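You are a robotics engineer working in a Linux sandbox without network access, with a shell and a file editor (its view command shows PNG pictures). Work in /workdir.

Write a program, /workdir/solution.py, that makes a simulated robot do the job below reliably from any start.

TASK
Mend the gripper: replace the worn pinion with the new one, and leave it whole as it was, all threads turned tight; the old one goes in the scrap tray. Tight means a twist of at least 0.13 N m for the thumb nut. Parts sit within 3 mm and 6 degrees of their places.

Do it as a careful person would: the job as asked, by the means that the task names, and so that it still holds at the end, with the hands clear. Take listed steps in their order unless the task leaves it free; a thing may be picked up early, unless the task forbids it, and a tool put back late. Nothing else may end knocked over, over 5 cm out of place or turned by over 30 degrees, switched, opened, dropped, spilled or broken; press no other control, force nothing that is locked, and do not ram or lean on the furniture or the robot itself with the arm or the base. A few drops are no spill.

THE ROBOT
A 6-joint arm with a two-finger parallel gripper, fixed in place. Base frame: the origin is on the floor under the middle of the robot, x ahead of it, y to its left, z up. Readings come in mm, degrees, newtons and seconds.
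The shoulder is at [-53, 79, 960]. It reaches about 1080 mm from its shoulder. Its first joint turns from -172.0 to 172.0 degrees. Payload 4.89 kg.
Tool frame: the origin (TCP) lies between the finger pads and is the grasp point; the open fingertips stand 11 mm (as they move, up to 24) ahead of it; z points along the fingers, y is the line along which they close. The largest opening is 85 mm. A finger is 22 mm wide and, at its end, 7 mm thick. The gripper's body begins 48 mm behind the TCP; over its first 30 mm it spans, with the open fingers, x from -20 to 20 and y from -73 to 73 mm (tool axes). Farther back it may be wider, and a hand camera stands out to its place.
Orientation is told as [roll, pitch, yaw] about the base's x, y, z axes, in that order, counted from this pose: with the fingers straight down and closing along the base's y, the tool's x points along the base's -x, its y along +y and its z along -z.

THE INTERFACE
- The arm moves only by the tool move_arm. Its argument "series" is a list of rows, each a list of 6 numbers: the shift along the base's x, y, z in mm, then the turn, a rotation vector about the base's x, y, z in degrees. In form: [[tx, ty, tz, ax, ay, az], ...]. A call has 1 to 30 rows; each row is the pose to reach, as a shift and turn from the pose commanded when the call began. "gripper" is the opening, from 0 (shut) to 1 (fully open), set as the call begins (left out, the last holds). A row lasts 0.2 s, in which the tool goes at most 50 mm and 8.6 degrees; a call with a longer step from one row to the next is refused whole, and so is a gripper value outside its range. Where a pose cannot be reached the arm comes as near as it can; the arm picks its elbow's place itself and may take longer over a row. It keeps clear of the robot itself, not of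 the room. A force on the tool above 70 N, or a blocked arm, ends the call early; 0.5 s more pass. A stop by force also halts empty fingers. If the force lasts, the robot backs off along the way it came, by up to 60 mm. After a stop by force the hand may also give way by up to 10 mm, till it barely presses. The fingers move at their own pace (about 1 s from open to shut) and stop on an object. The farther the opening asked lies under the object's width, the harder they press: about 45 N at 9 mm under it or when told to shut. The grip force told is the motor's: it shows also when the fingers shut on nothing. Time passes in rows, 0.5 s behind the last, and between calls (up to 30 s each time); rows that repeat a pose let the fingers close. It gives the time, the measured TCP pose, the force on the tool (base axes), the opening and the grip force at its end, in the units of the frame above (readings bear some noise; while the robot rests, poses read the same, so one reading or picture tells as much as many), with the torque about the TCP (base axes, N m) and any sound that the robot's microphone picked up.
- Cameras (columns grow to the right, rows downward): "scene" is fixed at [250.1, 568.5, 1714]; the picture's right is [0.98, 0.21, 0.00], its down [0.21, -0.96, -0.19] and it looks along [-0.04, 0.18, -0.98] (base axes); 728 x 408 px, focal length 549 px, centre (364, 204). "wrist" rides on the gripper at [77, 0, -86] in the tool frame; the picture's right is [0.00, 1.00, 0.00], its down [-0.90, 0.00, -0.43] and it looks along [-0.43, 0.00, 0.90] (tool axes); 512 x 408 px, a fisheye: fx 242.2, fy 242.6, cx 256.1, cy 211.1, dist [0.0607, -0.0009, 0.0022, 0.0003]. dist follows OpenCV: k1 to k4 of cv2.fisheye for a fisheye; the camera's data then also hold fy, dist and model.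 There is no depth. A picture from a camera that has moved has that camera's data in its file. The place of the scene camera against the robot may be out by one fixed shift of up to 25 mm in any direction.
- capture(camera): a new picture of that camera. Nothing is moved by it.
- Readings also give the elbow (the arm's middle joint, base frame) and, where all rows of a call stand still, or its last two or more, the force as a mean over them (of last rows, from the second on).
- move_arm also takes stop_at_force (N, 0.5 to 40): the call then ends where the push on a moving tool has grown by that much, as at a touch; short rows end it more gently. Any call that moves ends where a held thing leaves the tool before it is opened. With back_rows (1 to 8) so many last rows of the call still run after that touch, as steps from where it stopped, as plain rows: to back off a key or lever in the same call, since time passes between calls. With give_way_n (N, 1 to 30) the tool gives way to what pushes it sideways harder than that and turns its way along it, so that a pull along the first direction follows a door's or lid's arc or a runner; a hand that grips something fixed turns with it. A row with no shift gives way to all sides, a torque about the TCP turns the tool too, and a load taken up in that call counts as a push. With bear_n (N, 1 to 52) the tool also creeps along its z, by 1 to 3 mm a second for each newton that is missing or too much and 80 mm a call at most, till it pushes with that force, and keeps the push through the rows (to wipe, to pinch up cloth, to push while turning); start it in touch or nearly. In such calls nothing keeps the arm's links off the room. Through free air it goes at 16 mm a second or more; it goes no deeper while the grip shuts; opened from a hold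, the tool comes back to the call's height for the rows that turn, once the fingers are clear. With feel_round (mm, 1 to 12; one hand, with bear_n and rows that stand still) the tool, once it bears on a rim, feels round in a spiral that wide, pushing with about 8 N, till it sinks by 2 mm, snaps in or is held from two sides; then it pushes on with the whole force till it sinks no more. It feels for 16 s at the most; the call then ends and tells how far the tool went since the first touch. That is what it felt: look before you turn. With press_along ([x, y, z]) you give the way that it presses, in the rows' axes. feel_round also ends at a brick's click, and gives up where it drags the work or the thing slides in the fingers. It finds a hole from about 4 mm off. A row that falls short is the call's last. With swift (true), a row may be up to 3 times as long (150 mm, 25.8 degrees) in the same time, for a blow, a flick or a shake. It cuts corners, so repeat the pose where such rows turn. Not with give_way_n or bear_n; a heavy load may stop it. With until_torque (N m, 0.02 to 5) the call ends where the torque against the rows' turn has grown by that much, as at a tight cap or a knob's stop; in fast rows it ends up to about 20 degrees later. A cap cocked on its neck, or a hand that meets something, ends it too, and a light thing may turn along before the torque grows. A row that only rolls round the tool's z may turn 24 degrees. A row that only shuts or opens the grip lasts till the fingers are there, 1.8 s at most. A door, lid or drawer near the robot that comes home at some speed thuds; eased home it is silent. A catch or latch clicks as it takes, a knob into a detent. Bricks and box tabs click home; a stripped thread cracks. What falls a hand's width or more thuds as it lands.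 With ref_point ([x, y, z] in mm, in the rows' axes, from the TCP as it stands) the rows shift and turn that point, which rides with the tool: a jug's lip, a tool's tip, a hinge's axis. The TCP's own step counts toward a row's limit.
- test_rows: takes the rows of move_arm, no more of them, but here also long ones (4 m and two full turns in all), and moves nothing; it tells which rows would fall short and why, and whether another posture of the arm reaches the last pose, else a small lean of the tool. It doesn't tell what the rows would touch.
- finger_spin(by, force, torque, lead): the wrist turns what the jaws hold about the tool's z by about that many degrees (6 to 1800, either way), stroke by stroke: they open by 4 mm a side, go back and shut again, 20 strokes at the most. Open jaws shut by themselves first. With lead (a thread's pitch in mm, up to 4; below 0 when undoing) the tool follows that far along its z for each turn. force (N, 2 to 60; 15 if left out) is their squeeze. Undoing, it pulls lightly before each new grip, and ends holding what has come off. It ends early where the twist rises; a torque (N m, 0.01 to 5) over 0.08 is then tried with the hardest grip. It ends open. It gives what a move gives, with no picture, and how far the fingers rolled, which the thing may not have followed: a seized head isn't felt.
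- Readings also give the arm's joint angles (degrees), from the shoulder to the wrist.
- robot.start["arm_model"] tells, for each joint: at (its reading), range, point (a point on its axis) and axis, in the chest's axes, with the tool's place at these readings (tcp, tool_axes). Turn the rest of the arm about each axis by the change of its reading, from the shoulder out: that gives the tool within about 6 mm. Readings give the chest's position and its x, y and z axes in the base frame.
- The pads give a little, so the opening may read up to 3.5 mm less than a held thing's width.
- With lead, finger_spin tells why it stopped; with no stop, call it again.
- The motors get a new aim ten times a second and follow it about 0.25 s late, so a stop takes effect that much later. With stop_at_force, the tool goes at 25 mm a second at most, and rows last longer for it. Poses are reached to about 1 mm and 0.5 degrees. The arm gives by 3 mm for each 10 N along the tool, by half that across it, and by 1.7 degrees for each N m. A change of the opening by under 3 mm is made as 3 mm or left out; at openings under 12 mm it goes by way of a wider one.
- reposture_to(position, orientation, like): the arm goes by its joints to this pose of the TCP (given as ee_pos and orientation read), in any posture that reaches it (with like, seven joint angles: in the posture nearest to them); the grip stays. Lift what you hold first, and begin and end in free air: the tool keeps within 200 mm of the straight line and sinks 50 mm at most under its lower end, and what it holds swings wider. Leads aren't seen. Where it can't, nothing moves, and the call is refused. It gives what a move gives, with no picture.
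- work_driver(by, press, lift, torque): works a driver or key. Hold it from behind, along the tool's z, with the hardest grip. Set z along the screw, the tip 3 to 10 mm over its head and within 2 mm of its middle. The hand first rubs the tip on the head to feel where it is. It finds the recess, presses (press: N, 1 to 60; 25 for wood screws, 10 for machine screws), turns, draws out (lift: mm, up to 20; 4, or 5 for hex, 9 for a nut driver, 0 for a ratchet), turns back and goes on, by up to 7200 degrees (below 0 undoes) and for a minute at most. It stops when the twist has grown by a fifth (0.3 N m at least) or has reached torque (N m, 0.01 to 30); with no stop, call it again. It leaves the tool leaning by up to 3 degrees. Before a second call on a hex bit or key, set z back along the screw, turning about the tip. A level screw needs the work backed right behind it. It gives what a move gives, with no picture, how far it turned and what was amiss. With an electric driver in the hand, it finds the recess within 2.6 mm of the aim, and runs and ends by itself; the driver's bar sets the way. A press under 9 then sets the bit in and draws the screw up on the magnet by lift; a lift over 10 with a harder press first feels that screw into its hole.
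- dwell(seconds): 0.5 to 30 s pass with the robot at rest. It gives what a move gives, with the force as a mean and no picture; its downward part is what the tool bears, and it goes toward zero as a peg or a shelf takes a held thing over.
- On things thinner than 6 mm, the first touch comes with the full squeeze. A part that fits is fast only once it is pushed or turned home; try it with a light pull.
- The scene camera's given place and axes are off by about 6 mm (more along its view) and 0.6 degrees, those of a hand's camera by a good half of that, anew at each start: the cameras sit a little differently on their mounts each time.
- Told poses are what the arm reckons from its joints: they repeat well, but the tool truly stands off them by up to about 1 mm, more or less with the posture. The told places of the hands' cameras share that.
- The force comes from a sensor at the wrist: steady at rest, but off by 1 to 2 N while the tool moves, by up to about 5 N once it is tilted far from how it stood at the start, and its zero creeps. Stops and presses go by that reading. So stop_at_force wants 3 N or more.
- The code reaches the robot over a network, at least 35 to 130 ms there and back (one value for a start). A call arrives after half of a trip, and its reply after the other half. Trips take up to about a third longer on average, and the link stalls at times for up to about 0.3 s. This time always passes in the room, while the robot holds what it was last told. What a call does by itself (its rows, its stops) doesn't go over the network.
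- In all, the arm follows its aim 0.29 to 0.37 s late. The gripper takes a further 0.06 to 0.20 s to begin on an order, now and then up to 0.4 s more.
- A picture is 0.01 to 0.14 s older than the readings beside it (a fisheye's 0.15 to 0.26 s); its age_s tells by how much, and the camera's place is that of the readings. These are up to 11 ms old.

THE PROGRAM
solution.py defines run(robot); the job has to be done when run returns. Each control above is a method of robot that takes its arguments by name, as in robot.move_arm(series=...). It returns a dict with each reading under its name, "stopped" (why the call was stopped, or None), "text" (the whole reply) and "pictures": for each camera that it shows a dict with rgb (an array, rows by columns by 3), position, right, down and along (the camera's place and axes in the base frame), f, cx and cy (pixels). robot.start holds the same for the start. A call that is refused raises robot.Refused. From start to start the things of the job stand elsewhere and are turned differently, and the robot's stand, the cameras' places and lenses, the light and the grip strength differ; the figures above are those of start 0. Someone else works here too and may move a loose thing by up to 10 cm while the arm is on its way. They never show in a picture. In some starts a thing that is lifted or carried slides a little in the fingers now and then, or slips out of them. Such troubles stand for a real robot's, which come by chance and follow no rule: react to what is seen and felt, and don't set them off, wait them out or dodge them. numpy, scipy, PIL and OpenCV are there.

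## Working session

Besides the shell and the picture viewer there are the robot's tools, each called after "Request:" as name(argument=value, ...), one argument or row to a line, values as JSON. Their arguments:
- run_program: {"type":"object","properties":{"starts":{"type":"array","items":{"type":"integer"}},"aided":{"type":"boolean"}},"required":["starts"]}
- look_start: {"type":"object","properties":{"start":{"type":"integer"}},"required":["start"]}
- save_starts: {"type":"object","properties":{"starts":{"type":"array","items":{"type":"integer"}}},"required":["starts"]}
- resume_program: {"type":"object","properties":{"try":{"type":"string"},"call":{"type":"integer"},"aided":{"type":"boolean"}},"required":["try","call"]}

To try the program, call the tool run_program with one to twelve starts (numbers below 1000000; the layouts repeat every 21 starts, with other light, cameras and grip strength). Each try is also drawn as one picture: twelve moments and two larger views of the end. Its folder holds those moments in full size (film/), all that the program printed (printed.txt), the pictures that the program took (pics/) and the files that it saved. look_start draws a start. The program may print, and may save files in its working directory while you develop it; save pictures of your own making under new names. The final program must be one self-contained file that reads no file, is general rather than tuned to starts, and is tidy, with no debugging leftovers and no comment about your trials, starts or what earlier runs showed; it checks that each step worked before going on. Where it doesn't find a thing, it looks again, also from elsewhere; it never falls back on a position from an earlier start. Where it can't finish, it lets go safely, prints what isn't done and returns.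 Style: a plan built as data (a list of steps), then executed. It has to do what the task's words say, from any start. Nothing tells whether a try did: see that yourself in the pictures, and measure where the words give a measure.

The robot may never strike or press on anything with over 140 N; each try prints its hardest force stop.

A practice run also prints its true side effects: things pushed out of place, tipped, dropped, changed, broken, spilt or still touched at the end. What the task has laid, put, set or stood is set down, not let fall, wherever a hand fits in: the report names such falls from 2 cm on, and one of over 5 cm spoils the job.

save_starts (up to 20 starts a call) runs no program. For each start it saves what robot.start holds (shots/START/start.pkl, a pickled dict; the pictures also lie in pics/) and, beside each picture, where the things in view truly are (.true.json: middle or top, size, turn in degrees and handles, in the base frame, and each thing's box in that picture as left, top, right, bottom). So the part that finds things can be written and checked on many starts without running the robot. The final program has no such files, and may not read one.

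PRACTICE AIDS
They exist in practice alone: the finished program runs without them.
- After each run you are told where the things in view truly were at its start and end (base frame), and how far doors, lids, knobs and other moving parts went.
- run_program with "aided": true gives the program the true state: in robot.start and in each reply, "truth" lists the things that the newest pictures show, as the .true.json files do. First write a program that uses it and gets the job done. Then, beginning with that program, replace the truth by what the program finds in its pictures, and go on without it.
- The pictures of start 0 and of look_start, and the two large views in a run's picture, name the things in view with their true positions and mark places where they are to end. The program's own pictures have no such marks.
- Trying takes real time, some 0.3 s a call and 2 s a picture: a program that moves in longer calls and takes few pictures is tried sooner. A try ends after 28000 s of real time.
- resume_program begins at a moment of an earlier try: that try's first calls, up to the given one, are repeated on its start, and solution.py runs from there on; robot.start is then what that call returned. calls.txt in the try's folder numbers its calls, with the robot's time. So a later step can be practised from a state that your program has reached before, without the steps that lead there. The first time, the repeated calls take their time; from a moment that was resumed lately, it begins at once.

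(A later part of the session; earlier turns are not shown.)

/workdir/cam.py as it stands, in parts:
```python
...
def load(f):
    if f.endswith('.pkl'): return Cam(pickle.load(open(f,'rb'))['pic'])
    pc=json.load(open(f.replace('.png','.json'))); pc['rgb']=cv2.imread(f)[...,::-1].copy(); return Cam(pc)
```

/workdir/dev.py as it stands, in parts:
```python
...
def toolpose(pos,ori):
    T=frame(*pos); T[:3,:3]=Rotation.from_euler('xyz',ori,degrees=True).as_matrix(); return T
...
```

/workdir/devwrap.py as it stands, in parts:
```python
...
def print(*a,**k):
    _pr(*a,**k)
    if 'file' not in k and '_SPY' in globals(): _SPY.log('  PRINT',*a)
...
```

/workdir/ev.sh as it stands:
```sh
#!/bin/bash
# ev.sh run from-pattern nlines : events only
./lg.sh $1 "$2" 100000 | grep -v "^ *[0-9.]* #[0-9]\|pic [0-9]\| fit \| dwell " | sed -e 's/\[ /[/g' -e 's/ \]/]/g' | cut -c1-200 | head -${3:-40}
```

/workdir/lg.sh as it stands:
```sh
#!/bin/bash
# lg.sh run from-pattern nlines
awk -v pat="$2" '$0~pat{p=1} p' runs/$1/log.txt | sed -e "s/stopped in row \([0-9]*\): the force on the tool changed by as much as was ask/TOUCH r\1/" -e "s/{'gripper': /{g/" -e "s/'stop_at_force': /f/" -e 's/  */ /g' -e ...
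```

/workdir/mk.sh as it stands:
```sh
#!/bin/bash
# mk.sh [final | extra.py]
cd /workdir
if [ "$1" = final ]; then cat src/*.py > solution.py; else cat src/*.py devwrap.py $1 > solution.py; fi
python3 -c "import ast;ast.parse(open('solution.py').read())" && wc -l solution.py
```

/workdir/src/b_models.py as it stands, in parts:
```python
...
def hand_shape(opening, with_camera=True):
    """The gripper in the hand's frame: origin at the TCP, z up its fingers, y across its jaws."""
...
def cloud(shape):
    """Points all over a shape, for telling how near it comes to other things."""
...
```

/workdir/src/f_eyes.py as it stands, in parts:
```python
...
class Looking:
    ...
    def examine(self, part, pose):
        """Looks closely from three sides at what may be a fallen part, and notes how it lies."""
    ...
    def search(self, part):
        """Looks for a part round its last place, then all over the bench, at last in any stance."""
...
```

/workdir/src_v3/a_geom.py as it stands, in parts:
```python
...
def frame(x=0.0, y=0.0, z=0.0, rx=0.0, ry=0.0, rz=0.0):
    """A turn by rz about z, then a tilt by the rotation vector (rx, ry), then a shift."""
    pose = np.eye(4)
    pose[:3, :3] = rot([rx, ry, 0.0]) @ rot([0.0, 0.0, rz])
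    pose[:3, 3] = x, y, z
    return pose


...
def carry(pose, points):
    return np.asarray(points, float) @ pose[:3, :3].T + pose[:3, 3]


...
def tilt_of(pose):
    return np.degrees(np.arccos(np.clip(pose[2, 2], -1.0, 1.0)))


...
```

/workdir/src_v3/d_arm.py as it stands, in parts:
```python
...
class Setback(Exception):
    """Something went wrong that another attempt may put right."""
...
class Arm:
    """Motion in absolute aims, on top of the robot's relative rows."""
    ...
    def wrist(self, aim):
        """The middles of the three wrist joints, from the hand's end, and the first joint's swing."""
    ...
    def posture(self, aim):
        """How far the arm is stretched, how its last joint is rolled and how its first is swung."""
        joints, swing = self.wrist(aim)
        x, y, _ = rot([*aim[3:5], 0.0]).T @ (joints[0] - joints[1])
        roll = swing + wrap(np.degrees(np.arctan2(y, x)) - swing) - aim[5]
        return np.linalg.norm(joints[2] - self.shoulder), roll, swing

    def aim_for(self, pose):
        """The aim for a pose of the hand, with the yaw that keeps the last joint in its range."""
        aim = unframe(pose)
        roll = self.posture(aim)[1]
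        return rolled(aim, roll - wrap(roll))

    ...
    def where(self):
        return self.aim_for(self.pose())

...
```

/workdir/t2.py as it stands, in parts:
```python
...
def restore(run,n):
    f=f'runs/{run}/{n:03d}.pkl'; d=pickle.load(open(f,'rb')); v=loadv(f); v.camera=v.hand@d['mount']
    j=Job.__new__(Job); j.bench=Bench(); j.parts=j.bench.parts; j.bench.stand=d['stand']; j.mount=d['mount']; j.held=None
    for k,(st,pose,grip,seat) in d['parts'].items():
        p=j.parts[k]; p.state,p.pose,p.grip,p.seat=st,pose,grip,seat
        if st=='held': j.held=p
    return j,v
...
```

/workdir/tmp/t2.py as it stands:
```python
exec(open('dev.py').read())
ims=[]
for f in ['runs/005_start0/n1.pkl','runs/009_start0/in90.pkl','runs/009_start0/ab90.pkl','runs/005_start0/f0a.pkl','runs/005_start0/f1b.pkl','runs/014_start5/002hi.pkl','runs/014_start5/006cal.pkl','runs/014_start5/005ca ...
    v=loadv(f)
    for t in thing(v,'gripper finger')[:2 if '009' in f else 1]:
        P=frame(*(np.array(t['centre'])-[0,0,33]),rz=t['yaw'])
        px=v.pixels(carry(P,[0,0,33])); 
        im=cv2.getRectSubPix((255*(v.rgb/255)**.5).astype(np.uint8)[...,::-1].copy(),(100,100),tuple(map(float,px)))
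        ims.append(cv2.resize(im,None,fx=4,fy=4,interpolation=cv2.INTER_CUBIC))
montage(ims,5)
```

```bash
cd /workdir; ls runs | tail -20; ls runs/026_start60; grep -n "^69[3-9]\|^70[0-3]" runs/026_start60/calls.txt | cut -c1-1500; ./lg.sh 026_start60 "#690" 40; cat solution.py | tail -50
```

```text
025_start47
025_start48
025_start49
025_start50
025_start51
025_start52
025_start53
026_start54
026_start55
026_start56
026_start57
026_start58
026_start59
026_start60
026_start61
026_start63
026_start64
026_start65
026_start66
027_start60
001.pkl
002.pkl
003.pkl
004.pkl
005.pkl
006.pkl
007.pkl
008.pkl
009.pkl
010.pkl
011.pkl
012.pkl
013.pkl
014.pkl
015.pkl
016.pkl
017.pkl
018.pkl
019.pkl
020.pkl
021.pkl
022.pkl
023.pkl
024.pkl
025.pkl
026.pkl
027.pkl
028.pkl
029.pkl
030.pkl
031.pkl
032.pkl
033.pkl
034.pkl
035.pkl
036.pkl
037.pkl
038.pkl
039.pkl
040.pkl
041.pkl
042.pkl
043.pkl
044.pkl
045.pkl
046.pkl
047.pkl
048.pkl
049.pkl
050.pkl
051.pkl
052.pkl
053.pkl
054.pkl
055.pkl
056.pkl
057.pkl
058.pkl
059.pkl
060.pkl
061.pkl
062.pkl
063.pkl
064.pkl
065.pkl
066.pkl
067.pkl
068.pkl
069.pkl
070.pkl
071.pkl
072.pkl
073.pkl
074.pkl
075.pkl
076.pkl
077.pkl
078.pkl
079.pkl
080.pkl
081.pkl
082.pkl
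083.pkl
084.pkl
085.pkl
086.pkl
087.pkl
088.pkl
089.pkl
090.pkl
091.pkl
092.pkl
093.pkl
094.pkl
095.pkl
096.pkl
097.pkl
098.pkl
099.pkl
100.pkl
101.pkl
102.pkl
calls.txt
film
film.png
log.txt
pics
printed.txt
solution.py
693:693 1186.0 s move_arm
694:694 1189.4 s move_arm
695:695 1190.7 s move_arm
696:696 1191.9 s move_arm
697:697 1192.9 s move_arm
698:698 1195.3 s move_arm
699:699 1198.0 s move_arm
700:700 1199.5 s move_arm
701:701 1200.6 s move_arm
702:702 1202.4 s move_arm
703:703 1205.8 s move_arm
1183.5 #690 n16 {} [-57.8 865.7 798.3] [-0.3 66.0 -166.1] F [-2.8 -0.8 0.0] Mz 0.03 w 22.1 
1184.5 pic 102
1184.5 fit [-0.13 -0.02 0.15 0. 0.1 0. ] agree 0.86
1184.5 > inspect left finger held [ 13.63 0.04 -24.35 -0. -70.79 -0. ] err [0.22 0.17 0.82] dyaw 0.2 true [-40. 870. 808.] y-166.0 t5 est t5
1186.0 #693 n1 {} [-57.8 866.0 791.7] [-0.3 66.0 -166.0] F [-2.8 -0.7 0.2] Mz 0.02 w 22.1 
1189.4 #694 n30 {f4} [-57.7 866.0 763.5] [-0.6 66.3 -166.4] F [-2.9 -0.5 1.2] Mz 0.0 w 22.1 TOUCH r14
1190.7 #695 n1 {g34} [-57.6 866.0 763.6] [-0.1 65.8 -165.9] F [-2.78 -0.73 0.66] Mz 0.02 w 34.3 
1190.7 > let_go left finger loose [ -41.4 870.16 741.24 -0.86 4.42 -165.84] err [2.17 0.42 1.21] dyaw 0.2 true [-42. 870. 773.] y-166.0 t0 est t4
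1191.9 #696 n2 {} [-57.4 866.2 828.1] [-0.3 65.8 -165.9] F [-2.8 -0.6 0.1] Mz -0.01 w 34.3 
1192.9 #697 n1 {} [-57.8 865.8 844.7] [-0.3 65.9 -166.0] F [-2.7 -0.6 0.2] Mz -0.01 w 34.3 
1195.3 #698 n25 {g76} [-22.7 896.3 817.0] [-78.7 56.9 114.3] F [108.6 144.2 124.1] Mz -0.84 w 15.1 the wrist leant on something up to 428 N | hardest press of base trunk or arm so far: 378 N
1195.3 !! examine left finger Setback('the arm was stopped on its way')
1195.3 PRINT click_on left finger: the arm was stopped on its way; trying again
1198.0 #699 n1 {g30} [2.3 898.2 880.7] [-83.3 40.0 117.3] F [73.15 19.11 39.91] Mz -0.34 w 26.9 the forearm leant on something up to 474 N | hardest press of base trunk or arm so far: 433 N 
1199.5 #700 n8 {} [2.8 867.9 916.2] [-94.0 23.6 118.3] F [-4.1 -0.8 0.1] Mz -0.24 w 30.0 the forearm leant on something up to 67 N | hardest press of base trunk or arm so far: 433 N | stops 
1199.5 PRINT click_on left finger: the arm was stopped on its way; trying again
1200.6 #701 n1 {g40} [2.9 867.8 916.5] [-94.2 23.5 118.3] F [-3.72 -0.58 0.05] Mz -0.22 w 40.1 the forearm leant on something up to 11 N | hardest press of base trunk or arm so far: 433 N | 
1202.4 #702 n5 {} [3.0 867.2 985.6] [-94.3 23.7 118.2] F [-3.7 -0.7 -0.4] Mz -0.24 w 40.1 the forearm leant on something up to 7 N | hardest press of base trunk or arm so far: 433 N | stops 
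1205.8 #703 n16 {g76} [29.5 893.1 1057.3] [-86.3 24.0 124.1] F [3.6 3.6 10.3] Mz 0.11 w 72.0 out of reach approached as far as the arm can: row 2 (row 2: the arm | hardest press of base trun
1205.8 !! find left finger Setback('the arm was stopped on its way')
1205.8 PRINT click_on left finger: the arm was stopped on its way; trying again
1207.1 #704 n1 {g82} [51.6 913.5 1064.6] [-82.0 14.9 112.9] F [31.45 81.9 102.95] Mz -0.48 w 64.1 hardest press of base trunk or arm so far: 433 N | stops so far: 5 the hardest at 391 N | st
1207.7 #705 n5 {} [57.9 919.0 1055.9] [-81.3 14.7 111.4] F [13.3 22.8 14.9] Mz -1.03 w 65.5 hardest press of base trunk or arm so far: 433 N | stops so far: 6 the hardest at 391 N | stopped 
1207.7 PRINT click_on left finger: the arm was stopped on its way; trying again
1209.3 #706 n1 {g76} [73.6 913.6 1055.6] [-83.9 11.0 103.6] F [3.83 48.91 -6.4] Mz -1.72 w 72.7 hardest press of base trunk or arm so far: 433 N | stops so far: 7 the hardest at 391 N | stop
1210.3 #707 n8 {} [76.9 908.4 929.9] [-84.8 13.7 102.9] F [17.2 52.0 -26.5] Mz -3.37 w 56.4 hardest press of base trunk or arm so far: 433 N | stops so far: 8 the hardest at 391 N | stopped 
1210.3 PRINT click_on left finger: the arm was stopped on its way; trying again
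1213.6 #708 n1 {g66} [85.9 898.1 851.7] [-84.5 10.5 101.8] F [7.54 18.93 -5.9] Mz -0.73 w 65.3 out of reach approached as far as the arm can: row 1 (row 1: joint 5 | the forearm leant on som
1214.5 #709 n23 {} [87.1 898.6 849.1] [-84.1 12.0 101.9] F [-1.4 13.1 -7.4] Mz -1.06 w 65.5 out of reach approached as far as the arm can: row 1 (row 1: joint 5 | the forearm leant on someth
1214.5 PRINT click_on left finger: the arm was stopped on its way; trying again
1217.0 #710 n1 {g76} [89.0 896.7 848.9] [-83.8 10.3 101.8] F [-1.76 5.33 -0.61] Mz -0.58 w 75.6 the forearm leant on something up to 7 N | hardest press of base trunk or arm so far: 433 N | 
1217.9 #711 n5 {} [89.0 896.7 849.0] [-83.8 10.4 101.9] F [-2.0 1.7 -0.2] Mz -0.16 w 75.6 out of reach approached as far as the arm can: row 1 (row 1: joint 5 | hardest press of base trunk o
1217.9 PRINT click_on left finger: the arm was stopped on its way; trying again
1220.3 #712 n1 {g85} [90.2 896.6 850.2] [-83.7 9.8 101.7] F [-1.95 6.21 -0.74] Mz -0.53 w 84.5 the forearm leant on something up to 5 N | hardest press of base trunk or arm so far: 433 N | s
1221.3 #713 n5 {} [89.5 896.6 850.3] [-83.7 9.9 101.8] F [-4.2 3.7 -0.5] Mz -0.43 w 84.7 out of reach approached as far as the arm can: row 1 (row 1: joint 5 | hardest press of base trunk or
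1221.3 PRINT click_on left finger: the arm was stopped on its way; trying again
1221.3 !! perform None GiveUp('there were too many setbacks')
1222.2 #714 n1 {g85} [89.6 896.8 849.3] [-83.6 10.0 101.8] F [-3.47 3.08 0.08] Mz -0.13 w 84.7 hardest press of base trunk or arm so far: 433 N | stops so far: 9 the hardest at 391 N
1223.9 #715 n5 {} [91.5 897.4 919.4] [-83.0 9.9 102.8] F [-2.3 2.7 1.2] Mz -0.25 w 84.7 hardest press of base trunk or arm so far: 433 N | stops so far: 9 the hardest at 391 N
1223.9 PRINT Stopped: there were too many setbacks. Not done: click_on left finger; click_on right finger; scrap worn pinion; check
                print(f"withdrawing: {setback}")


PLAN = [
    ("survey",),
    ("remove", "left finger"),
    ("remove", "right finger"),
    ("unscrew", "left nut"),
    ("unscrew", "right nut"),
    ("remove", "cover"),
    ("scrap", "worn pinion"),
    ("put_in", "new pinion"),
    ("put_in", "cover"),
    ("screw_on", "left nut"),
    ("screw_on", "right nut"),
    ("click_on", "left finger"),
    ("click_on", "right finger"),
    ("scrap", "worn pinion"),
    ("check",),
]


def run(robot):
    job = Job(robot)
    for number, step in enumerate(PLAN):
        try:
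            job.perform(*step)
        except GiveUp as trouble:
            job.withdraw()
            print(f"Stopped: {trouble}. Not done:", "; ".join(" ".join(s) for s in PLAN[number:]))
            return
    print("The gripper is mended, and the worn pinion lies in the scrap tray.")

def run(robot):
    np.set_printoptions(precision=1,suppress=True,linewidth=200)
    r=robot.start
    print(r['ee_pos'],r['orientation'],r['joint angles'])
    Arm.__init__=lambda s,robot:None
    a=Arm(robot); a.robot=robot; a.reply=r; a.holding=False; a.opening=34
    print([k for k in r])
    a.shoulder=np.array(r['chest position'])+np.array(r['chest axes']).T@np.array([60.,0,0])
    a.aim=a.where(); print(a.shoulder,a.aim,a.posture(a.aim))
    goal=a.aim_for(frame(-41,870,846,rz=90))
    aims=between(a.aim,goal)
    start=frame(*a.aim)
    rows=[[*(aim[:3]-a.aim[:3]),*rotvec(frame(*aim)@inv(start))] for aim in aims]
    print(robot.test_rows(series=np.array(rows).tolist())['text'][:600])
    for aim in aims[:12]:
        ok=a.follow([aim]); print(ok,aim,a.where(),np.array(a.posture(aim)),a.reply['joint angles'])
        if not ok or np.abs(a.where()-aim)[:5].max()>5: break
```

```bash
cd /workdir; cat t2.py; cat dev.py | head -40; grep -n "#698" runs/026_start60/log.txt | cut -c1-900; cat runs/027_start60/printed.txt | cut -c1-220; cat mkres.py
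```

```text
exec(open('dev.py').read())
def restore(run,n):
    f=f'runs/{run}/{n:03d}.pkl'; d=pickle.load(open(f,'rb')); v=loadv(f); v.camera=v.hand@d['mount']
    j=Job.__new__(Job); j.bench=Bench(); j.parts=j.bench.parts; j.bench.stand=d['stand']; j.mount=d['mount']; j.held=None
    for k,(st,pose,grip,seat) in d['parts'].items():
        p=j.parts[k]; p.state,p.pose,p.grip,p.seat=st,pose,grip,seat
        if st=='held': j.held=p
    return j,v
if __name__=='__main__':
  for s in range(4):
    for n in (37,38,39,40,41,42):
        j,v=restore(f'017_start{s}',n); p=j.parts['worn pinion']
        sc=v.likeness(p.shape,p.pose,v.labels(j.bench.things(p)),6)[0]
        r=v.search(p.shape,p.kind.cues,[frame(z=740)],lambda q:True,j.bench.things(p))
        print(s,n,round(sc,2),[(round(a,2),int(apart(b,p.pose))) for a,b in r])
import sys,os,pickle,json,glob,time
for _f in sorted(glob.glob('/workdir/src/*.py')):
    if os.path.basename(_f)[0] in os.environ.get('PARTS','abcdefghijk'): exec(compile(open(_f).read(),_f,'exec'))
np.set_printoptions(precision=2,suppress=True,linewidth=200)
DOWN=np.diag([-1.,1.,-1.,1.])
def toolpose(pos,ori):
    T=frame(*pos); T[:3,:3]=Rotation.from_euler('xyz',ori,degrees=True).as_matrix(); return T
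def loadv(f):
    d=pickle.load(open(f,'rb')); v=View(d['pic'],toolpose(d['pos'],d['ori'])); v.truth=d.get('truth'); v.w=d['w']; v.blockers=[(hand_shape(round(v.w),False),v.hand)]; v.mount=inv(v.hand)@v.camera; return v
def thing(v,name): return [t for t in v.truth if t['name']==name]
def overlay(v,items,scale=4,box=None,g=.7,pad=25):
    im=(255*(v.rgb/255)**g).astype(np.uint8)[...,::-1]; im=cv2.resize(im,None,fx=scale,fy=scale,interpolation=cv2.INTER_CUBIC); al=[]
    for shape,pose in items:
        s=shape.outline(carry(inv(pose),v.camera[:3,3])); px=v.pixels(carry(pose,shape.edges[s,0])); al.append(px)
        for p in px: cv2.circle(im,tuple(np.round((p+.5)*scale-.5).astype(int)),1,(0,255,0),-1)
    if box is not None:
        c=np.vstack(al); c=(c.min(0)+c.max(0))/2
        im=cv2.getRectSubPix(im,(box[0]*scale,box[1]*scale),tuple(float(x) for x in np.round(c*scale)))
    return im
def montage(ims,cols,f='tmp/v.png'):
    ims=list(ims)
    while len(ims)%cols: ims.append(ims[0]*0)
    cv2.imwrite(f,np.vstack([np.hstack(ims[j:j+cols]) for j in range(0,len(ims),cols)]))
def calib(d,pat='/00[1-7]*.pkl'):
    vs=[loadv(f) for f in sorted(glob.glob(d+pat))]
    c=thing(vs[3],'gear cover')[0]; S=frame(*c['centre'][:2],815,rz=c['yaw']); M=vs[0].mount
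    def arr(x): return [(v,v.hand@frame(*x[:3])@M@frame(0,0,0,*x[3:6]),WHOLE,S@frame(*x[6:]),[]) for v in vs]
    x,q=fit_edges(arr,[3,3,5,.5,.5,.5,5,5,0,0,0,2],(8,6,4,3,2,2))
    return frame(*x[:3])@M@frame(0,0,0,*x[3:6]),S@frame(*x[6:])
def tpose(t,h=None):
    c=np.array(t['centre'],float); return frame(c[0],c[1],t['foot_top_z'][0],rz=t['yaw'])

PAL=np.array([(255,0,255),(120,180,220),(30,30,30),(100,100,100),(190,190,190),(0,220,255),(0,140,0),(0,110,255),(0,0,180),(220,60,0)],np.uint8); PAL=np.vstack([PAL,PAL//3+150,[(255,255,0)]]).astype(np.uint8)
def scene(i):
    pc=pickle.load(open(f'shots/{i}/start.pkl','rb'))['pictures']['scene']; v=View(pc); v.truth=json.load(open(f'shots/{i}/pics/000_scene.true.json'))['things']; return v
803:1195.3       #698 n25 {'gripper': 76} [-22.7, 896.3, 817.0] [-78.7, 56.9, 114.3] F [108.6, 144.2, 124.1] Mz -0.84 w 15.1 the wrist leant on something, up to 428 N | hardest press of base, trunk or arm so far: 378 N | stops so far: 1, the hardest at 391 N | stopped in row 1: the force on the tool passed its limit at 391 N (the
[-57.6, 865.8, 844.7] [-0.3, 65.9, -166.0] [103.4, 72.0, 0.0, 40.6, 114.7, 155.9, -92.1]
['stopped', 'text', 'clock', 'ee_pos', 'orientation', 'force', 'moment', 'grip_width', 'gripper_force', 'joint angles', 'elbow', "joints allow a turn about the tool's z of", 'chest position', 'chest axes', 'truth', 'pict
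[ 60.2   0.  960.1] [-57.6 865.8 844.7  16.3 -63.9 194.2] (np.float64(766.3957030372505), np.float64(-92.00588733635367), np.float64(103.45445831651541))
every row is in reach
True [-56.9 866.  844.8  15.6 -61.1 189.7] [-57.7 865.9 845.7  16.2 -61.2 190.1] [765.4 -88.1 103.1] [103.1, 71.0, 0.0, 41.5, 115.6, 153.2, -88.9]
True [-56.2 866.2 844.8  14.9 -58.3 185.1] [-56.2 865.6 845.2  15.  -58.4 185.2] [764.6 -84.2 102.6] [102.6, 70.1, 0.0, 41.7, 114.9, 150.3, -84.4]
True [-55.4 866.3 844.9  14.2 -55.5 180.6] [-55.4 866.4 845.4  14.1 -55.8 180.7] [763.8 -80.3 102.2] [102.2, 69.4, 0.0, 41.4, 113.9, 147.5, -80.2]
True [-54.7 866.5 844.9  13.5 -52.7 176.1] [-55.  866.5 845.8  13.6 -52.9 176.3] [763.2 -76.3 101.7] [101.7, 68.5, 0.0, 41.9, 114.1, 144.5, -76.5]
True [-54.  866.7 845.   12.8 -50.  171.5] [-54.3 866.9 845.9  12.7 -50.2 171.7] [762.7 -72.4 101.1] [101.2, 67.9, 0.0, 41.7, 113.3, 141.7, -72.3]
True [-53.3 866.9 845.   12.1 -47.2 167. ] [-53.3 866.5 845.4  12.3 -47.4 167.4] [762.3 -68.4 100.6] [100.6, 66.9, 0.0, 42.6, 113.9, 138.8, -68.8]
True [-52.5 867.1 845.1  11.3 -44.4 162.5] [-53.1 866.5 846.2  11.6 -44.6 162.9] [762.  -64.4 100. ] [100.0, 66.1, 0.0, 42.7, 113.4, 135.9, -64.7]
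True [-51.8 867.3 845.2  10.6 -41.6 158. ] [-52.2 867.4 846.4  10.6 -41.8 158. ] [761.9 -60.4  99.3] [99.4, 65.6, 0.0, 42.3, 112.5, 133.0, -60.4]
True [-51.1 867.4 845.2   9.9 -38.9 153.4] [-51.2 867.5 845.8  10.1 -38.9 153.7] [761.9 -56.4  98.7] [98.7, 64.9, 0.0, 42.6, 112.4, 129.9, -56.8]
True [-50.4 867.6 845.3   9.2 -36.1 148.9] [-50.3 867.5 846.3   9.4 -36.2 149.1] [762.  -52.5  98. ] [98.0, 64.3, 0.0, 42.7, 112.0, 127.1, -52.8]
True [-49.7 867.8 845.3   8.5 -33.3 144.4] [-50.3 867.8 846.5   8.5 -33.6 144.6] [762.3 -48.5  97.3] [97.4, 64.0, 0.0, 42.1, 110.8, 124.3, -48.6]
True [-48.9 868.  845.4   7.8 -30.5 139.8] [-49.2 867.9 846.4   7.8 -30.7 140.1] [762.7 -44.5  96.6] [96.7, 63.6, 0.0, 41.9, 110.2, 121.4, -44.7]
import sys,pickle,base64,zlib,subprocess
# mkres.py pklfile extra.py : embeds STATE
d=pickle.load(open(sys.argv[1],'rb')); d.pop('pic',None); d.pop('truth',None)
s='\nimport base64 as _b,zlib as _z\nSTATE=_pk.loads(_z.decompress(_b.b64decode(%r)))\n'%base64.b64encode(zlib.compress(pickle.dumps(d))).decode()
open('tmp/res.py','w').write(s+''.join(open(f).read() for f in sys.argv[2:]))
subprocess.run(['./mk.sh','tmp/res.py'])
```

```bash
cd /workdir; cat > t15.py <<'E'
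exec(open('t2.py').read().split("if __name__")[0])
j,v=restore('026_start60',102)
class R:
    def move_arm(s,series,**k):
        print('CALL',k); 
        for r in series: print('  ',np.round(r,3))
        s.rows=series
        raise Setback('x')
a=Arm.__new__(Arm); a.robot=R(); a.shoulder=np.array([60.2,0,960.1]); a.opening=34; a.holding=False
a.reply={'ee_pos':[-57.8,865.8,844.7],'orientation':[-0.3,65.9,-166.0]}
a.aim=a.where(); j.arm=a
p=j.parts['left finger']; p.pose=frame(-41.4,870.16,741.24,-0.86,4.42,-165.84); p.state='lost'; p.fell=True; j.held=None
old=a.follow
def follow(aims,*k,**kw):
    for x in aims: print(x,np.array(a.posture(x)))
    return old(aims,*k,**kw)
a.follow=follow
print(j.heading)
try: j.examine(p,p.pose)
except Setback: pass
pickle.dump(a.robot.rows,open('tmp/rows.pkl','wb'))
E
python3 t15.py; cat runs/026_start60/printed.txt | cut -c1-600 | head
```

```text
-0.014252042889315164
[-57.8  865.8  845.41  16.31 -63.85 194.19] [766.45 -91.97 103.47]
[-57.02 866.   845.41  15.6  -61.07 189.66] [765.48 -88.11 103.07]
[-56.24 866.2  845.41  14.89 -58.3  185.13] [764.62 -84.21 102.63]
[-55.46 866.4  845.41  14.18 -55.52 180.6 ] [763.87 -80.27 102.16]
[-54.67 866.6  845.41  13.47 -52.75 176.07] [763.23 -76.32 101.66]
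[-53.89 866.8  845.41  12.76 -49.97 171.54] [762.72 -72.36 101.12]
[-53.11 867.   845.41  12.05 -47.19 167.01] [762.33 -68.39 100.56]
[-52.33 867.2  845.41  11.35 -44.42 162.48] [762.06 -64.41  99.96]
[-51.55 867.4  845.41  10.64 -41.64 157.95] [761.93 -60.44  99.33]
[-50.77 867.6  845.41   9.93 -38.87 153.42] [761.93 -56.46  98.67]
[-49.98 867.8  845.41   9.22 -36.09 148.89] [762.07 -52.5   97.99]
[-49.2  868.01 845.41   8.51 -33.31 144.36] [762.34 -48.54  97.29]
[-48.42 868.21 845.41   7.8  -30.54 139.82] [762.75 -44.58  96.56]
[-47.64 868.41 845.41   7.09 -27.76 135.29] [763.3  -40.64  95.82]
[-46.86 868.61 845.41   6.38 -24.98 130.76] [763.98 -36.71  95.06]
[-46.08 868.81 845.41   5.67 -22.21 126.23] [764.81 -32.8   94.28]
[-45.29 869.01 845.41   4.96 -19.43 121.7 ] [765.77 -28.9   93.48]
[-44.51 869.21 845.41   4.25 -16.66 117.17] [766.88 -25.02  92.68]
[-43.73 869.41 845.41   3.55 -13.88 112.64] [768.12 -21.16  91.87]
[-42.95 869.61 845.41   2.84 -11.1  108.11] [769.49 -17.32  91.05]
[-42.17 869.81 845.41   2.13  -8.33 103.58] [771.   -13.5   90.23]
[-41.39 870.01 845.41   1.42  -5.55  99.05] [772.65  -9.72  89.4 ]
[-40.61 870.21 845.41   0.71  -2.78  94.52] [774.43  -5.96  88.58]
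[-39.82 870.41 845.41   0.     0.    89.99] [776.34  -2.23  87.76]
[-39.82 870.41 845.41   0.     0.    89.99] [776.34  -2.23  87.76]
CALL {'gripper': 0.8941176470588236}
   [ 0.    0.    0.71 -0.    0.    0.  ]
   [ 0.78  0.2   0.71  3.25  3.79 -1.95]
   [ 1.56  0.4   0.71  6.41  7.54 -4.11]
   [ 2.35  0.6   0.71  9.48 11.25 -6.47]
   [ 3.13  0.8   0.71 12.45 14.91 -9.03]
   [  3.91   1.     0.71  15.31  18.5  -11.79]
   [  4.69   1.2    0.71  18.07  22.02 -14.74]
   [  5.47   1.4    0.71  20.73  25.46 -17.88]
   [  6.25   1.6    0.71  23.27  28.8  -21.22]
   [  7.03   1.8    0.71  25.71  32.04 -24.74]
   [  7.82   2.     0.71  28.02  35.16 -28.44]
   [  8.6    2.21   0.71  30.22  38.15 -32.33]
   [  9.38   2.41   0.71  32.29  41.   -36.39]
   [ 10.16   2.61   0.71  34.23  43.7  -40.62]
   [ 10.94   2.81   0.71  36.05  46.23 -45.02]
   [ 11.72   3.01   0.71  37.73  48.58 -49.59]
   [ 12.51   3.21   0.71  39.27  50.73 -54.31]
   [ 13.29   3.41   0.71  40.67  52.68 -59.18]
   [ 14.07   3.61   0.71  41.93  54.41 -64.2 ]
   [ 14.85   3.81   0.71  43.03  55.9  -69.36]
   [ 15.63   4.01   0.71  43.98  57.14 -74.64]
   [ 16.41   4.21   0.71  44.77  58.11 -80.04]
   [ 17.2    4.41   0.71  45.4   58.79 -85.55]
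   [ 17.98   4.61   0.71  45.86  59.17 -91.14]
   [ 17.98   4.61   0.71  45.86  59.17 -91.14]
remove left finger: it slipped out of the jaws; trying again
scrap worn pinion: it slipped out of the jaws; trying again
screw_on left nut: it slipped out of the jaws; trying again
screw_on right nut: it slipped out of the jaws; trying again
click_on left finger: it slipped out of the jaws; trying again
click_on left finger: the arm was stopped on its way; trying again
click_on left finger: the arm was stopped on its way; trying again
click_on left finger: the arm was stopped on its way; trying again
click_on left finger: the arm was stopped on its way; trying again
click_on left finger: the arm was stopped on its way; trying again
```

```bash
cd /workdir; python3 - <<'E'
import pickle
rows=pickle.load(open('tmp/rows.pkl','rb'))
open('solution.py','w').write(f'''
import numpy as np
ROWS={rows!r}
def run(robot):
    print(robot.start['text'][:900])
    print(robot.test_rows(series=ROWS)['text'][:900])
    r=robot.move_arm(series=ROWS,gripper=76/85)
    print(r['text'][:1800])
''')
E
```

```text
(no output)
```

Request:
resume_program(
  try="026_start60",
  call=697,
)

```text
start 60: the program ran to its end; ended at 1195 s after 2 calls; force stops 1, the hardest at 379 N; side effects: pressed on station clutch with the arm or base; pressed on service bench with the arm or base; picture: runs/028_start60/film.png
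truly, at the start (base frame, mm): new pinion middle [184.0, 684.0, 751.0], turned 79.0 degrees; gear cover middle [160.0, 820.0, 835.0], turned 0.0 degrees; thumb nut middle [82.0, 820.0, 850.0], turned 0.0 degrees; gripper finger middle [121.0, 820.0, 876.0], turned 0.0 degrees; thumb nut middle [238.0, 820.0, 850.0], turned 0.0 degrees; gripper finger middle [199.0, 820.0, 876.0], turned -180.0 degrees; scrap tray top [410.0, 710.0, 744.0], turned 0.0 degrees
truly, at the end (base frame, mm): gear cover middle [160.0, 820.0, 835.0], turned 0.0 degrees; toothed slide middle [151.0, 815.0, 835.0], turned 0.0 degrees; toothed slide middle [169.0, 825.0, 835.0], turned -180.0 degrees; thumb nut middle [82.0, 820.0, 850.0], turned 160.0 degrees; gripper finger middle [-45.0, 900.0, 773.0], turned -161.0 degrees; thumb nut middle [238.0, 820.0, 850.0], turned 34.0 degrees; gripper finger middle [279.0, 675.0, 773.0], turned 180.0 degrees; worn pinion middle [410.0, 711.0, 755.0], turned 1.0 degrees; scrap tray top [410.0, 710.0, 744.0], turned 0.0 degrees; leaflet middle [181.0, 1074.0, 873.0], turned -16.0 degrees
clock: 1192.9
ee_pos: [-57.6, 865.8, 844.7]
orientation: [-0.3, 65.9, -166.0]
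force: [-2.7, -0.6, 0.2]
moment: [-0.03, -0.12, -0.01]
grip_width: 34.3
gripper_force: 0.1
joint angles: [103.4, 72.0, 0.0, 40.6, 114.7, 155.9, -92.1]
elbow: [-41.0, 392.0, 1091.0]
joints allow a turn about the tool's z of: [130.0, 0.0]
chest position: [0.2, -0.0, 960.1]
chest axes: [[1.0, 0.0, 0.0], [0.0, 1.0, 0.0], [0.0, 0.0, 1.0]]
every row is in reach
clock: 1195.3
ee_pos: [-22.1, 894.6, 809.2]
orientation: [-78.1, 57.6, 114.3]
force: [102.1, 129.3, 180.4]
moment: [-1.01, 4.18, 1.22]
grip_width: 19.7
gripper_force: 0.0
joint angles: [102.0, 95.4, 0.0, 13.1, 127.1, 173.2, -77.5]
elbow: [-35.2, 413.0, 919.9]
joints allow a turn about the tool's z of: [120.0, -90.0]
the wrist leant on something, up to 377 N
chest position: [0.1, -8.2, 960.0]
chest axes: [[1.0, 0.0004, -0.0005], [-0.0004, 1.0, 0.0096], [0.0005, -0.0096, 1.0]]
hardest press of base, trunk or arm so far: 331 N
stops so far: 1, the hardest at 379 N
stopped in row 1: the force on the tool passed its limit at 379 N (the readings are from after the stop); the commanded pose is now the measured one
```

```bash
cd /workdir; python3 - <<'E'
import pickle
rows=pickle.load(open('tmp/rows.pkl','rb'))
open('solution.py','w').write(f'''
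import numpy as np
ROWS={rows!r}
def show(r): print(r['ee_pos'],r['orientation'],r['joint angles'],r['clock'],r['stopped'])
def run(robot):
    show(robot.move_arm(series=ROWS[:1],gripper=76/85))
    show(robot.move_arm(series=ROWS[:1]))
    show(robot.move_arm(series=ROWS))
''')
E
```

```text
(no output)
```

Request:
resume_program(
  try="026_start60",
  call=697,
)

```text
start 60: the program ran to its end; ended at 1196 s after 3 calls; force stops 1, the hardest at 382 N; side effects: service finger0 is still touched; pressed on station clutch with the arm or base; pressed on service bench with the arm or base; picture: runs/029_start60/film.png
truly, at the start (base frame, mm): new pinion middle [184.0, 684.0, 751.0], turned 79.0 degrees; gear cover middle [160.0, 820.0, 835.0], turned 0.0 degrees; thumb nut middle [82.0, 820.0, 850.0], turned 0.0 degrees; gripper finger middle [121.0, 820.0, 876.0], turned 0.0 degrees; thumb nut middle [238.0, 820.0, 850.0], turned 0.0 degrees; gripper finger middle [199.0, 820.0, 876.0], turned -180.0 degrees; scrap tray top [410.0, 710.0, 744.0], turned 0.0 degrees
truly, at the end (base frame, mm): gear cover middle [160.0, 820.0, 835.0], turned 0.0 degrees; toothed slide middle [151.0, 815.0, 835.0], turned 0.0 degrees; toothed slide middle [169.0, 825.0, 835.0], turned -180.0 degrees; thumb nut middle [82.0, 820.0, 850.0], turned 160.0 degrees; gripper finger middle [-51.0, 904.0, 773.0], turned 167.0 degrees; thumb nut middle [238.0, 820.0, 850.0], turned 34.0 degrees; gripper finger middle [279.0, 675.0, 773.0], turned 180.0 degrees; worn pinion middle [410.0, 711.0, 755.0], turned 1.0 degrees; scrap tray top [410.0, 710.0, 744.0], turned 0.0 degrees; leaflet middle [181.0, 1074.0, 873.0], turned -16.0 degrees
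[-22.2, 899.8, 813.1] [-77.7, 47.9, 115.2] [101.9, 99.1, 0.0, 5.6, 131.0, 170.8, -75.7] 1195.2 stopped in row 1: the force on the tool passed its limit at 382 N (the readings are from after the stop); the commanded pose is now the measured one
[-20.3, 900.9, 818.2] [-82.0, 30.1, 109.4] [101.8, 101.8, 0.0, -0.4, 128.2, 172.2, -57.7] 1195.8 stopped in row 1: the arm was blocked (forearm on something outside); the commanded pose is now the measured one
[-21.5, 908.6, 806.0] [-81.2, 32.7, 109.4] [101.8, 100.8, 0.0, 0.8, 122.4, 172.1, -54.1] 1196.3 stopped in row 1: the arm was blocked; the commanded pose is now the measured one
```

```bash
cd /workdir; python3 - <<'E'
import pickle
rows=pickle.load(open('tmp/rows.pkl','rb'))
open('solution.py','w').write(f'''
import numpy as np
ROWS={rows!r}
def show(r):
    print(r['ee_pos'],r['orientation'],r['joint angles'],r['clock'],r['stopped'],r.get("joints allow a turn about the tool's z of"))
    return r['stopped']
def run(robot):
    print(ROWS[0])
    if show(robot.move_arm(series=[[0,0,0,0,0,0]])): return
    if show(robot.move_arm(series=[[0,0,0,0,0,0]],gripper=76/85)): return
    if show(robot.move_arm(series=[[0,0,0.7,0,0,0]])): return
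    if show(robot.move_arm(series=ROWS[:1])): return
    if show(robot.move_arm(series=ROWS)): return
''')
E
```

```text
(no output)
```

Request:
resume_program(
  try="026_start60",
  call=697,
)

```text
start 60: the program ran to its end; ended at 1196 s after 2 calls; force stops 1, the hardest at 388 N; side effects: pressed on station clutch with the arm or base; pressed on service bench with the arm or base; picture: runs/030_start60/film.png
truly, at the start (base frame, mm): new pinion middle [184.0, 684.0, 751.0], turned 79.0 degrees; gear cover middle [160.0, 820.0, 835.0], turned 0.0 degrees; thumb nut middle [82.0, 820.0, 850.0], turned 0.0 degrees; gripper finger middle [121.0, 820.0, 876.0], turned 0.0 degrees; thumb nut middle [238.0, 820.0, 850.0], turned 0.0 degrees; gripper finger middle [199.0, 820.0, 876.0], turned -180.0 degrees; scrap tray top [410.0, 710.0, 744.0], turned 0.0 degrees
truly, at the end (base frame, mm): gear cover middle [160.0, 820.0, 835.0], turned 0.0 degrees; toothed slide middle [151.0, 815.0, 835.0], turned 0.0 degrees; toothed slide middle [169.0, 825.0, 835.0], turned -180.0 degrees; thumb nut middle [82.0, 820.0, 850.0], turned 160.0 degrees; gripper finger middle [-46.0, 886.0, 773.0], turned -150.0 degrees; thumb nut middle [238.0, 820.0, 850.0], turned 34.0 degrees; gripper finger middle [279.0, 675.0, 773.0], turned 180.0 degrees; worn pinion middle [410.0, 711.0, 755.0], turned 1.0 degrees; scrap tray top [410.0, 710.0, 744.0], turned 0.0 degrees; leaflet middle [181.0, 1074.0, 873.0], turned -16.0 degrees
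[0.0, 0.0, 0.70929150210236, -2.900870735084378e-16, 2.4895933511792927e-15, 7.490709101286659e-16]
[-57.6, 865.8, 844.9] [-0.3, 65.9, -166.0] [103.4, 72.0, 0.0, 40.6, 114.6, 155.9, -92.1] 1193.8 None [130.0, 0.0]
[-25.3, 885.4, 789.6] [-76.3, 55.1, 113.5] [102.4, 95.9, 0.0, 10.0, 103.1, 172.3, -54.2] 1196.0 stopped in row 1: the force on the tool passed its limit at 388 N (the readings are from after the stop); the commanded pose is now the measured one [120.0, -90.0]
```

```bash
cd /workdir; cat > t16.py <<'E'
exec(open('dev.py').read())
import re
a=Arm.__new__(Arm); a.shoulder=np.array([60.2,0,960.1])
out=[]
for f in sorted(glob.glob('runs/02[0-6]*/log.txt')):
    for l in open(f):
        m=re.search(r'#(\d+) n\d+ (\{.*?\}) (\[.*?\]) (\[.*?\]) F.* w ([\d.]+)',l)
        if not m: continue
        P=toolpose(eval(m[3]),eval(m[4]))
        if tilt_of(P)<25: continue
        aim=a.aim_for(P); J,sw=a.wrist(aim); ac=(J[1]-J[2])/134
        bend=np.degrees(np.arcsin(P[:3,2]@ac))
        pts=carry(P,cloud(hand_shape(round(min(85,float(m[5]))))))
        d=np.linalg.norm(pts-J[2],axis=1).min()
        out.append((bend,f[5:16],m[1],round(tilt_of(P)),round(a.posture(aim)[1]),m[5],round(d)))
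out.sort()
seen=set()
for o in out[:150]+out[-150:]:
    k=(o[1],round(o[0]/4))
    if k not in seen: seen.add(k); print(round(o[0]),*o[1:])
print(len(out))
E
python3 t16.py; python3 - <<'E'
import pickle
d=pickle.load(open('/workdir/shots/0/start.pkl','rb')); print(d['arm_model']); print(d['chest position'],d['chest axes'])
E
```

```text
-61 024_start30 643 63 67 22.0 262
-59 021_start1/ 446 64 124 25.2 261
-58 026_start66 645 63 57 22.0 259
-58 024_start39 749 63 55 22.0 259
-57 020_start0/ 47 66 44 22.1 259
-56 021_start1/ 449 63 47 30.0 257
-51 026_start61 143 65 36 22.0 253
-51 026_start66 644 56 12 22.0 244
-49 023_start3/ 134 51 -67 22.0 231
-48 026_start61 686 48 92 20.0 251
-48 024_start31 857 63 34 22.1 251
-46 021_start1/ 477 46 82 28.8 248
-46 021_start1/ 480 46 82 41.2 248
-45 024_start31 327 46 76 20.4 247
-43 026_start60 411 43 92 20.4 245
-42 023_start4/ 60 44 -73 42.0 222
-42 024_start36 636 44 -111 22.0 241
-42 024_start35 546 46 61 30.8 244
-42 024_start35 549 46 61 30.8 244
-42 025_start51 498 44 -114 34.6 241
-42 024_start31 246 44 -114 0.0 241
-41 024_start37 71 42 105 22.0 243
-40 026_start65 509 44 -59 34.6 215
-39 025_start44 401 40 105 20.4 241
-37 024_start35 494 46 46 30.8 238
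-37 026_start64 624 44 -52 33.6 211
42 024_start31 323 44 109 20.4 109
43 026_start60 631 44 73 22.1 92
43 024_start30 634 44 107 34.6 109
43 024_start35 483 44 75 41.2 92
43 024_start37 541 44 77 30.0 92
48 024_start27 243 53 -126 20.4 81
48 024_start31 69 48 -98 20.1 85
53 020_start0/ 42 55 113 22.1 93
54 024_start39 556 64 -42 34.4 29
59 026_start54 572 63 -120 22.1 60
60 024_start31 760 60 -94 34.3 63
60 024_start36 720 63 -118 34.5 59
61 021_start1/ 830 63 -70 34.0 48
62 020_start0/ 46 66 125 22.1 81
62 026_start64 638 63 -74 21.9 54
62 026_start64 634 63 -74 21.9 54
63 024_start22 522 64 -99 20.4 53
65 026_start60 703 87 -107 72.0 50
66 026_start60 694 66 -92 22.1 51
74 026_start60 704 82 -77 64.1 48
75 026_start60 705 82 -72 65.5 51
80 026_start60 715 83 -55 84.7 44
82 026_start60 707 85 -64 56.4 46
1561
{'at': [55.14, -1.34, 0.0, 98.83, 97.49, 89.99, 55.15], 'range': [[-170.0, 170.0], [-95.0, 112.0], [0.0, 0.0], [2.0, 164.0], [-66.0, 273.0], [-170.0, 170.0], [-175.0, 175.0]], 'point': [[60.0, 0.0, 0.0], [-53.2, 78.9, 0.0], [-53.2, 78.9, 0.0], [48.6, -4.1, 424.9], [270.8, 314.8, 373.8], [166.6, 387.4, 373.8], [223.7, 469.4, 273.8]], 'axis': [[0.0, 0.0, 1.0], [-0.8205, 0.5716, 0.0], [0.0, 0.0, 0.0], [-0.8205, 0.5716, 0.0], [0.8205, -0.5716, 0.0], [-0.5716, -0.8205, 0.0001], [-0.0002, 0.0, -1.0]], 'slides': [False, False, False, False, False, False, False], 'tcp': [223.7, 469.4, 131.7], 'tool_axes': [[-1.0, 0.0003, 0.0002], [0.0003, 1.0, 0.0], [-0.0002, 0.0, -1.0]]}
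[0.2, 0.0, 960.0] [[1.0, 0.0, 0.0], [0.0, 1.0, 0.0], [0.0, 0.0, 1.0]]
```

```bash
cd /workdir; grep -c "stopped on its way" runs/02[0-6]*/printed.txt | grep -v ":0"; cat > t17.py <<'E'
exec(open('dev.py').read())
a=Arm.__new__(Arm); a.shoulder=np.array([60.2,0,960.1])
P=toolpose([-57.8,865.8,844.7],[-0.3,65.9,-166.0]); aim=a.aim_for(P); J,sw=a.wrist(aim); ac=(J[1]-J[2])/134
def dist(aim,o,cam):
    J,_=a.wrist(aim); pts=carry(frame(*aim),cloud(hand_shape(o,cam)))
    return np.linalg.norm(pts-J[2],axis=1).min()
print([round(dist(aim,o,False)) for o in (22,34,50,76)])
for b in (35,40,44,48,52,56,60):
    r=[]
    for yaw in range(0,360,10):
        am=np.r_[aim[:3],aim[3:5]/np.linalg.norm(aim[3:5])*b,yaw]
        r.append((dist(am,85,False),dist(am,85,True)))
    print(b,np.min(r,0))
E
python3 t17.py; ./ev.sh 026_start57 "STEP..'remove', 'cover" 60
```

```text
runs/023_start10/printed.txt:7
runs/023_start4/printed.txt:4
runs/023_start6/printed.txt:2
runs/026_start60/printed.txt:8
[52, 52, 52, 52]
35 [105.12  65.04]
40 [94.82 54.46]
44 [86.82 46.3 ]
48 [79.15 38.63]
52 [71.65 31.14]
56 [64.23 23.45]
60 [57.41 16.93]
 455.2 == STEP ('remove' 'cover')
 466.4 hold lean 0.0 cost 0 w 26 at [-0. 0. 20.]
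 475.6 > seize cover held [-0.75 -0.03 -52.64 0. 0.22 -0.] err [-0.3 0.27 0.01] dyaw 0.1 true [160. 719. 882.] y0.0 t0 est t0
 478.4 ## INJECTED DROP cover [50.7 674.1 935.0] [-109. -46. 120.]
 481.3 PRINT remove cover: it slipped out of the jaws; trying again
 508.1 merit 1.15 tilt 166
 508.1 > examine False cover lost [50.13 674.07 942.66 0. -0.08 0.1] err [-24.9 157.07 203.01] dyaw -74.9 true [75. 517. 760.] y-105.0 t180 est t0
 546.9 merit 0.92 tilt 143
 546.9 > examine False cover lost [50.13 674.07 942.66 0. -0.08 0.1] err [-24.9 157.07 203.01] dyaw -74.9 true [75. 517. 760.] y-105.0 t180 est t0
 592.6 merit 0.96 tilt 0
 592.6 > examine False cover lost [50.13 674.07 942.66 0. -0.08 0.1] err [-24.9 157.07 203.01] dyaw -74.9 true [75. 517. 760.] y-105.0 t180 est t0
 629.7 merit 1.08 tilt 5
 629.7 > examine False cover lost [50.13 674.07 942.66 0. -0.08 0.1] err [-24.9 157.07 203.01] dyaw -74.9 true [75. 517. 760.] y-105.0 t180 est t0
 655.8 merit 0.77 tilt 128
 655.8 > examine False cover lost [50.13 674.07 942.66 0. -0.08 0.1] err [-24.9 157.07 203.01] dyaw -74.9 true [75. 517. 760.] y-105.0 t180 est t0
 690.4 merit 1.04 tilt 149
 690.4 > examine False cover lost [50.13 674.07 942.66 0. -0.08 0.1] err [-24.9 157.07 203.01] dyaw -74.9 true [75. 517. 760.] y-105.0 t180 est t0
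 721.0 merit 0.84 tilt 69
 721.0 > examine False cover lost [50.13 674.07 942.66 0. -0.08 0.1] err [-24.9 157.07 203.01] dyaw -74.9 true [75. 517. 760.] y-105.0 t180 est t0
 744.6 merit 0.53 tilt 113
 744.6 > examine False cover lost [50.13 674.07 942.66 0. -0.08 0.1] err [-24.9 157.07 203.01] dyaw -74.9 true [75. 517. 760.] y-105.0 t180 est t0
 776.7 !! find cover GiveUp('the cover was not found')
 776.7 !! perform None GiveUp('the cover was not found')
 783.2 PRINT Stopped: the cover was not found. Not done: remove cover; scrap worn pinion; put_in new pinion; put_in cover; screw_on left nut; screw_on right nut; click_on left finger; click_
 783.2 PRINT clock 783.2
```

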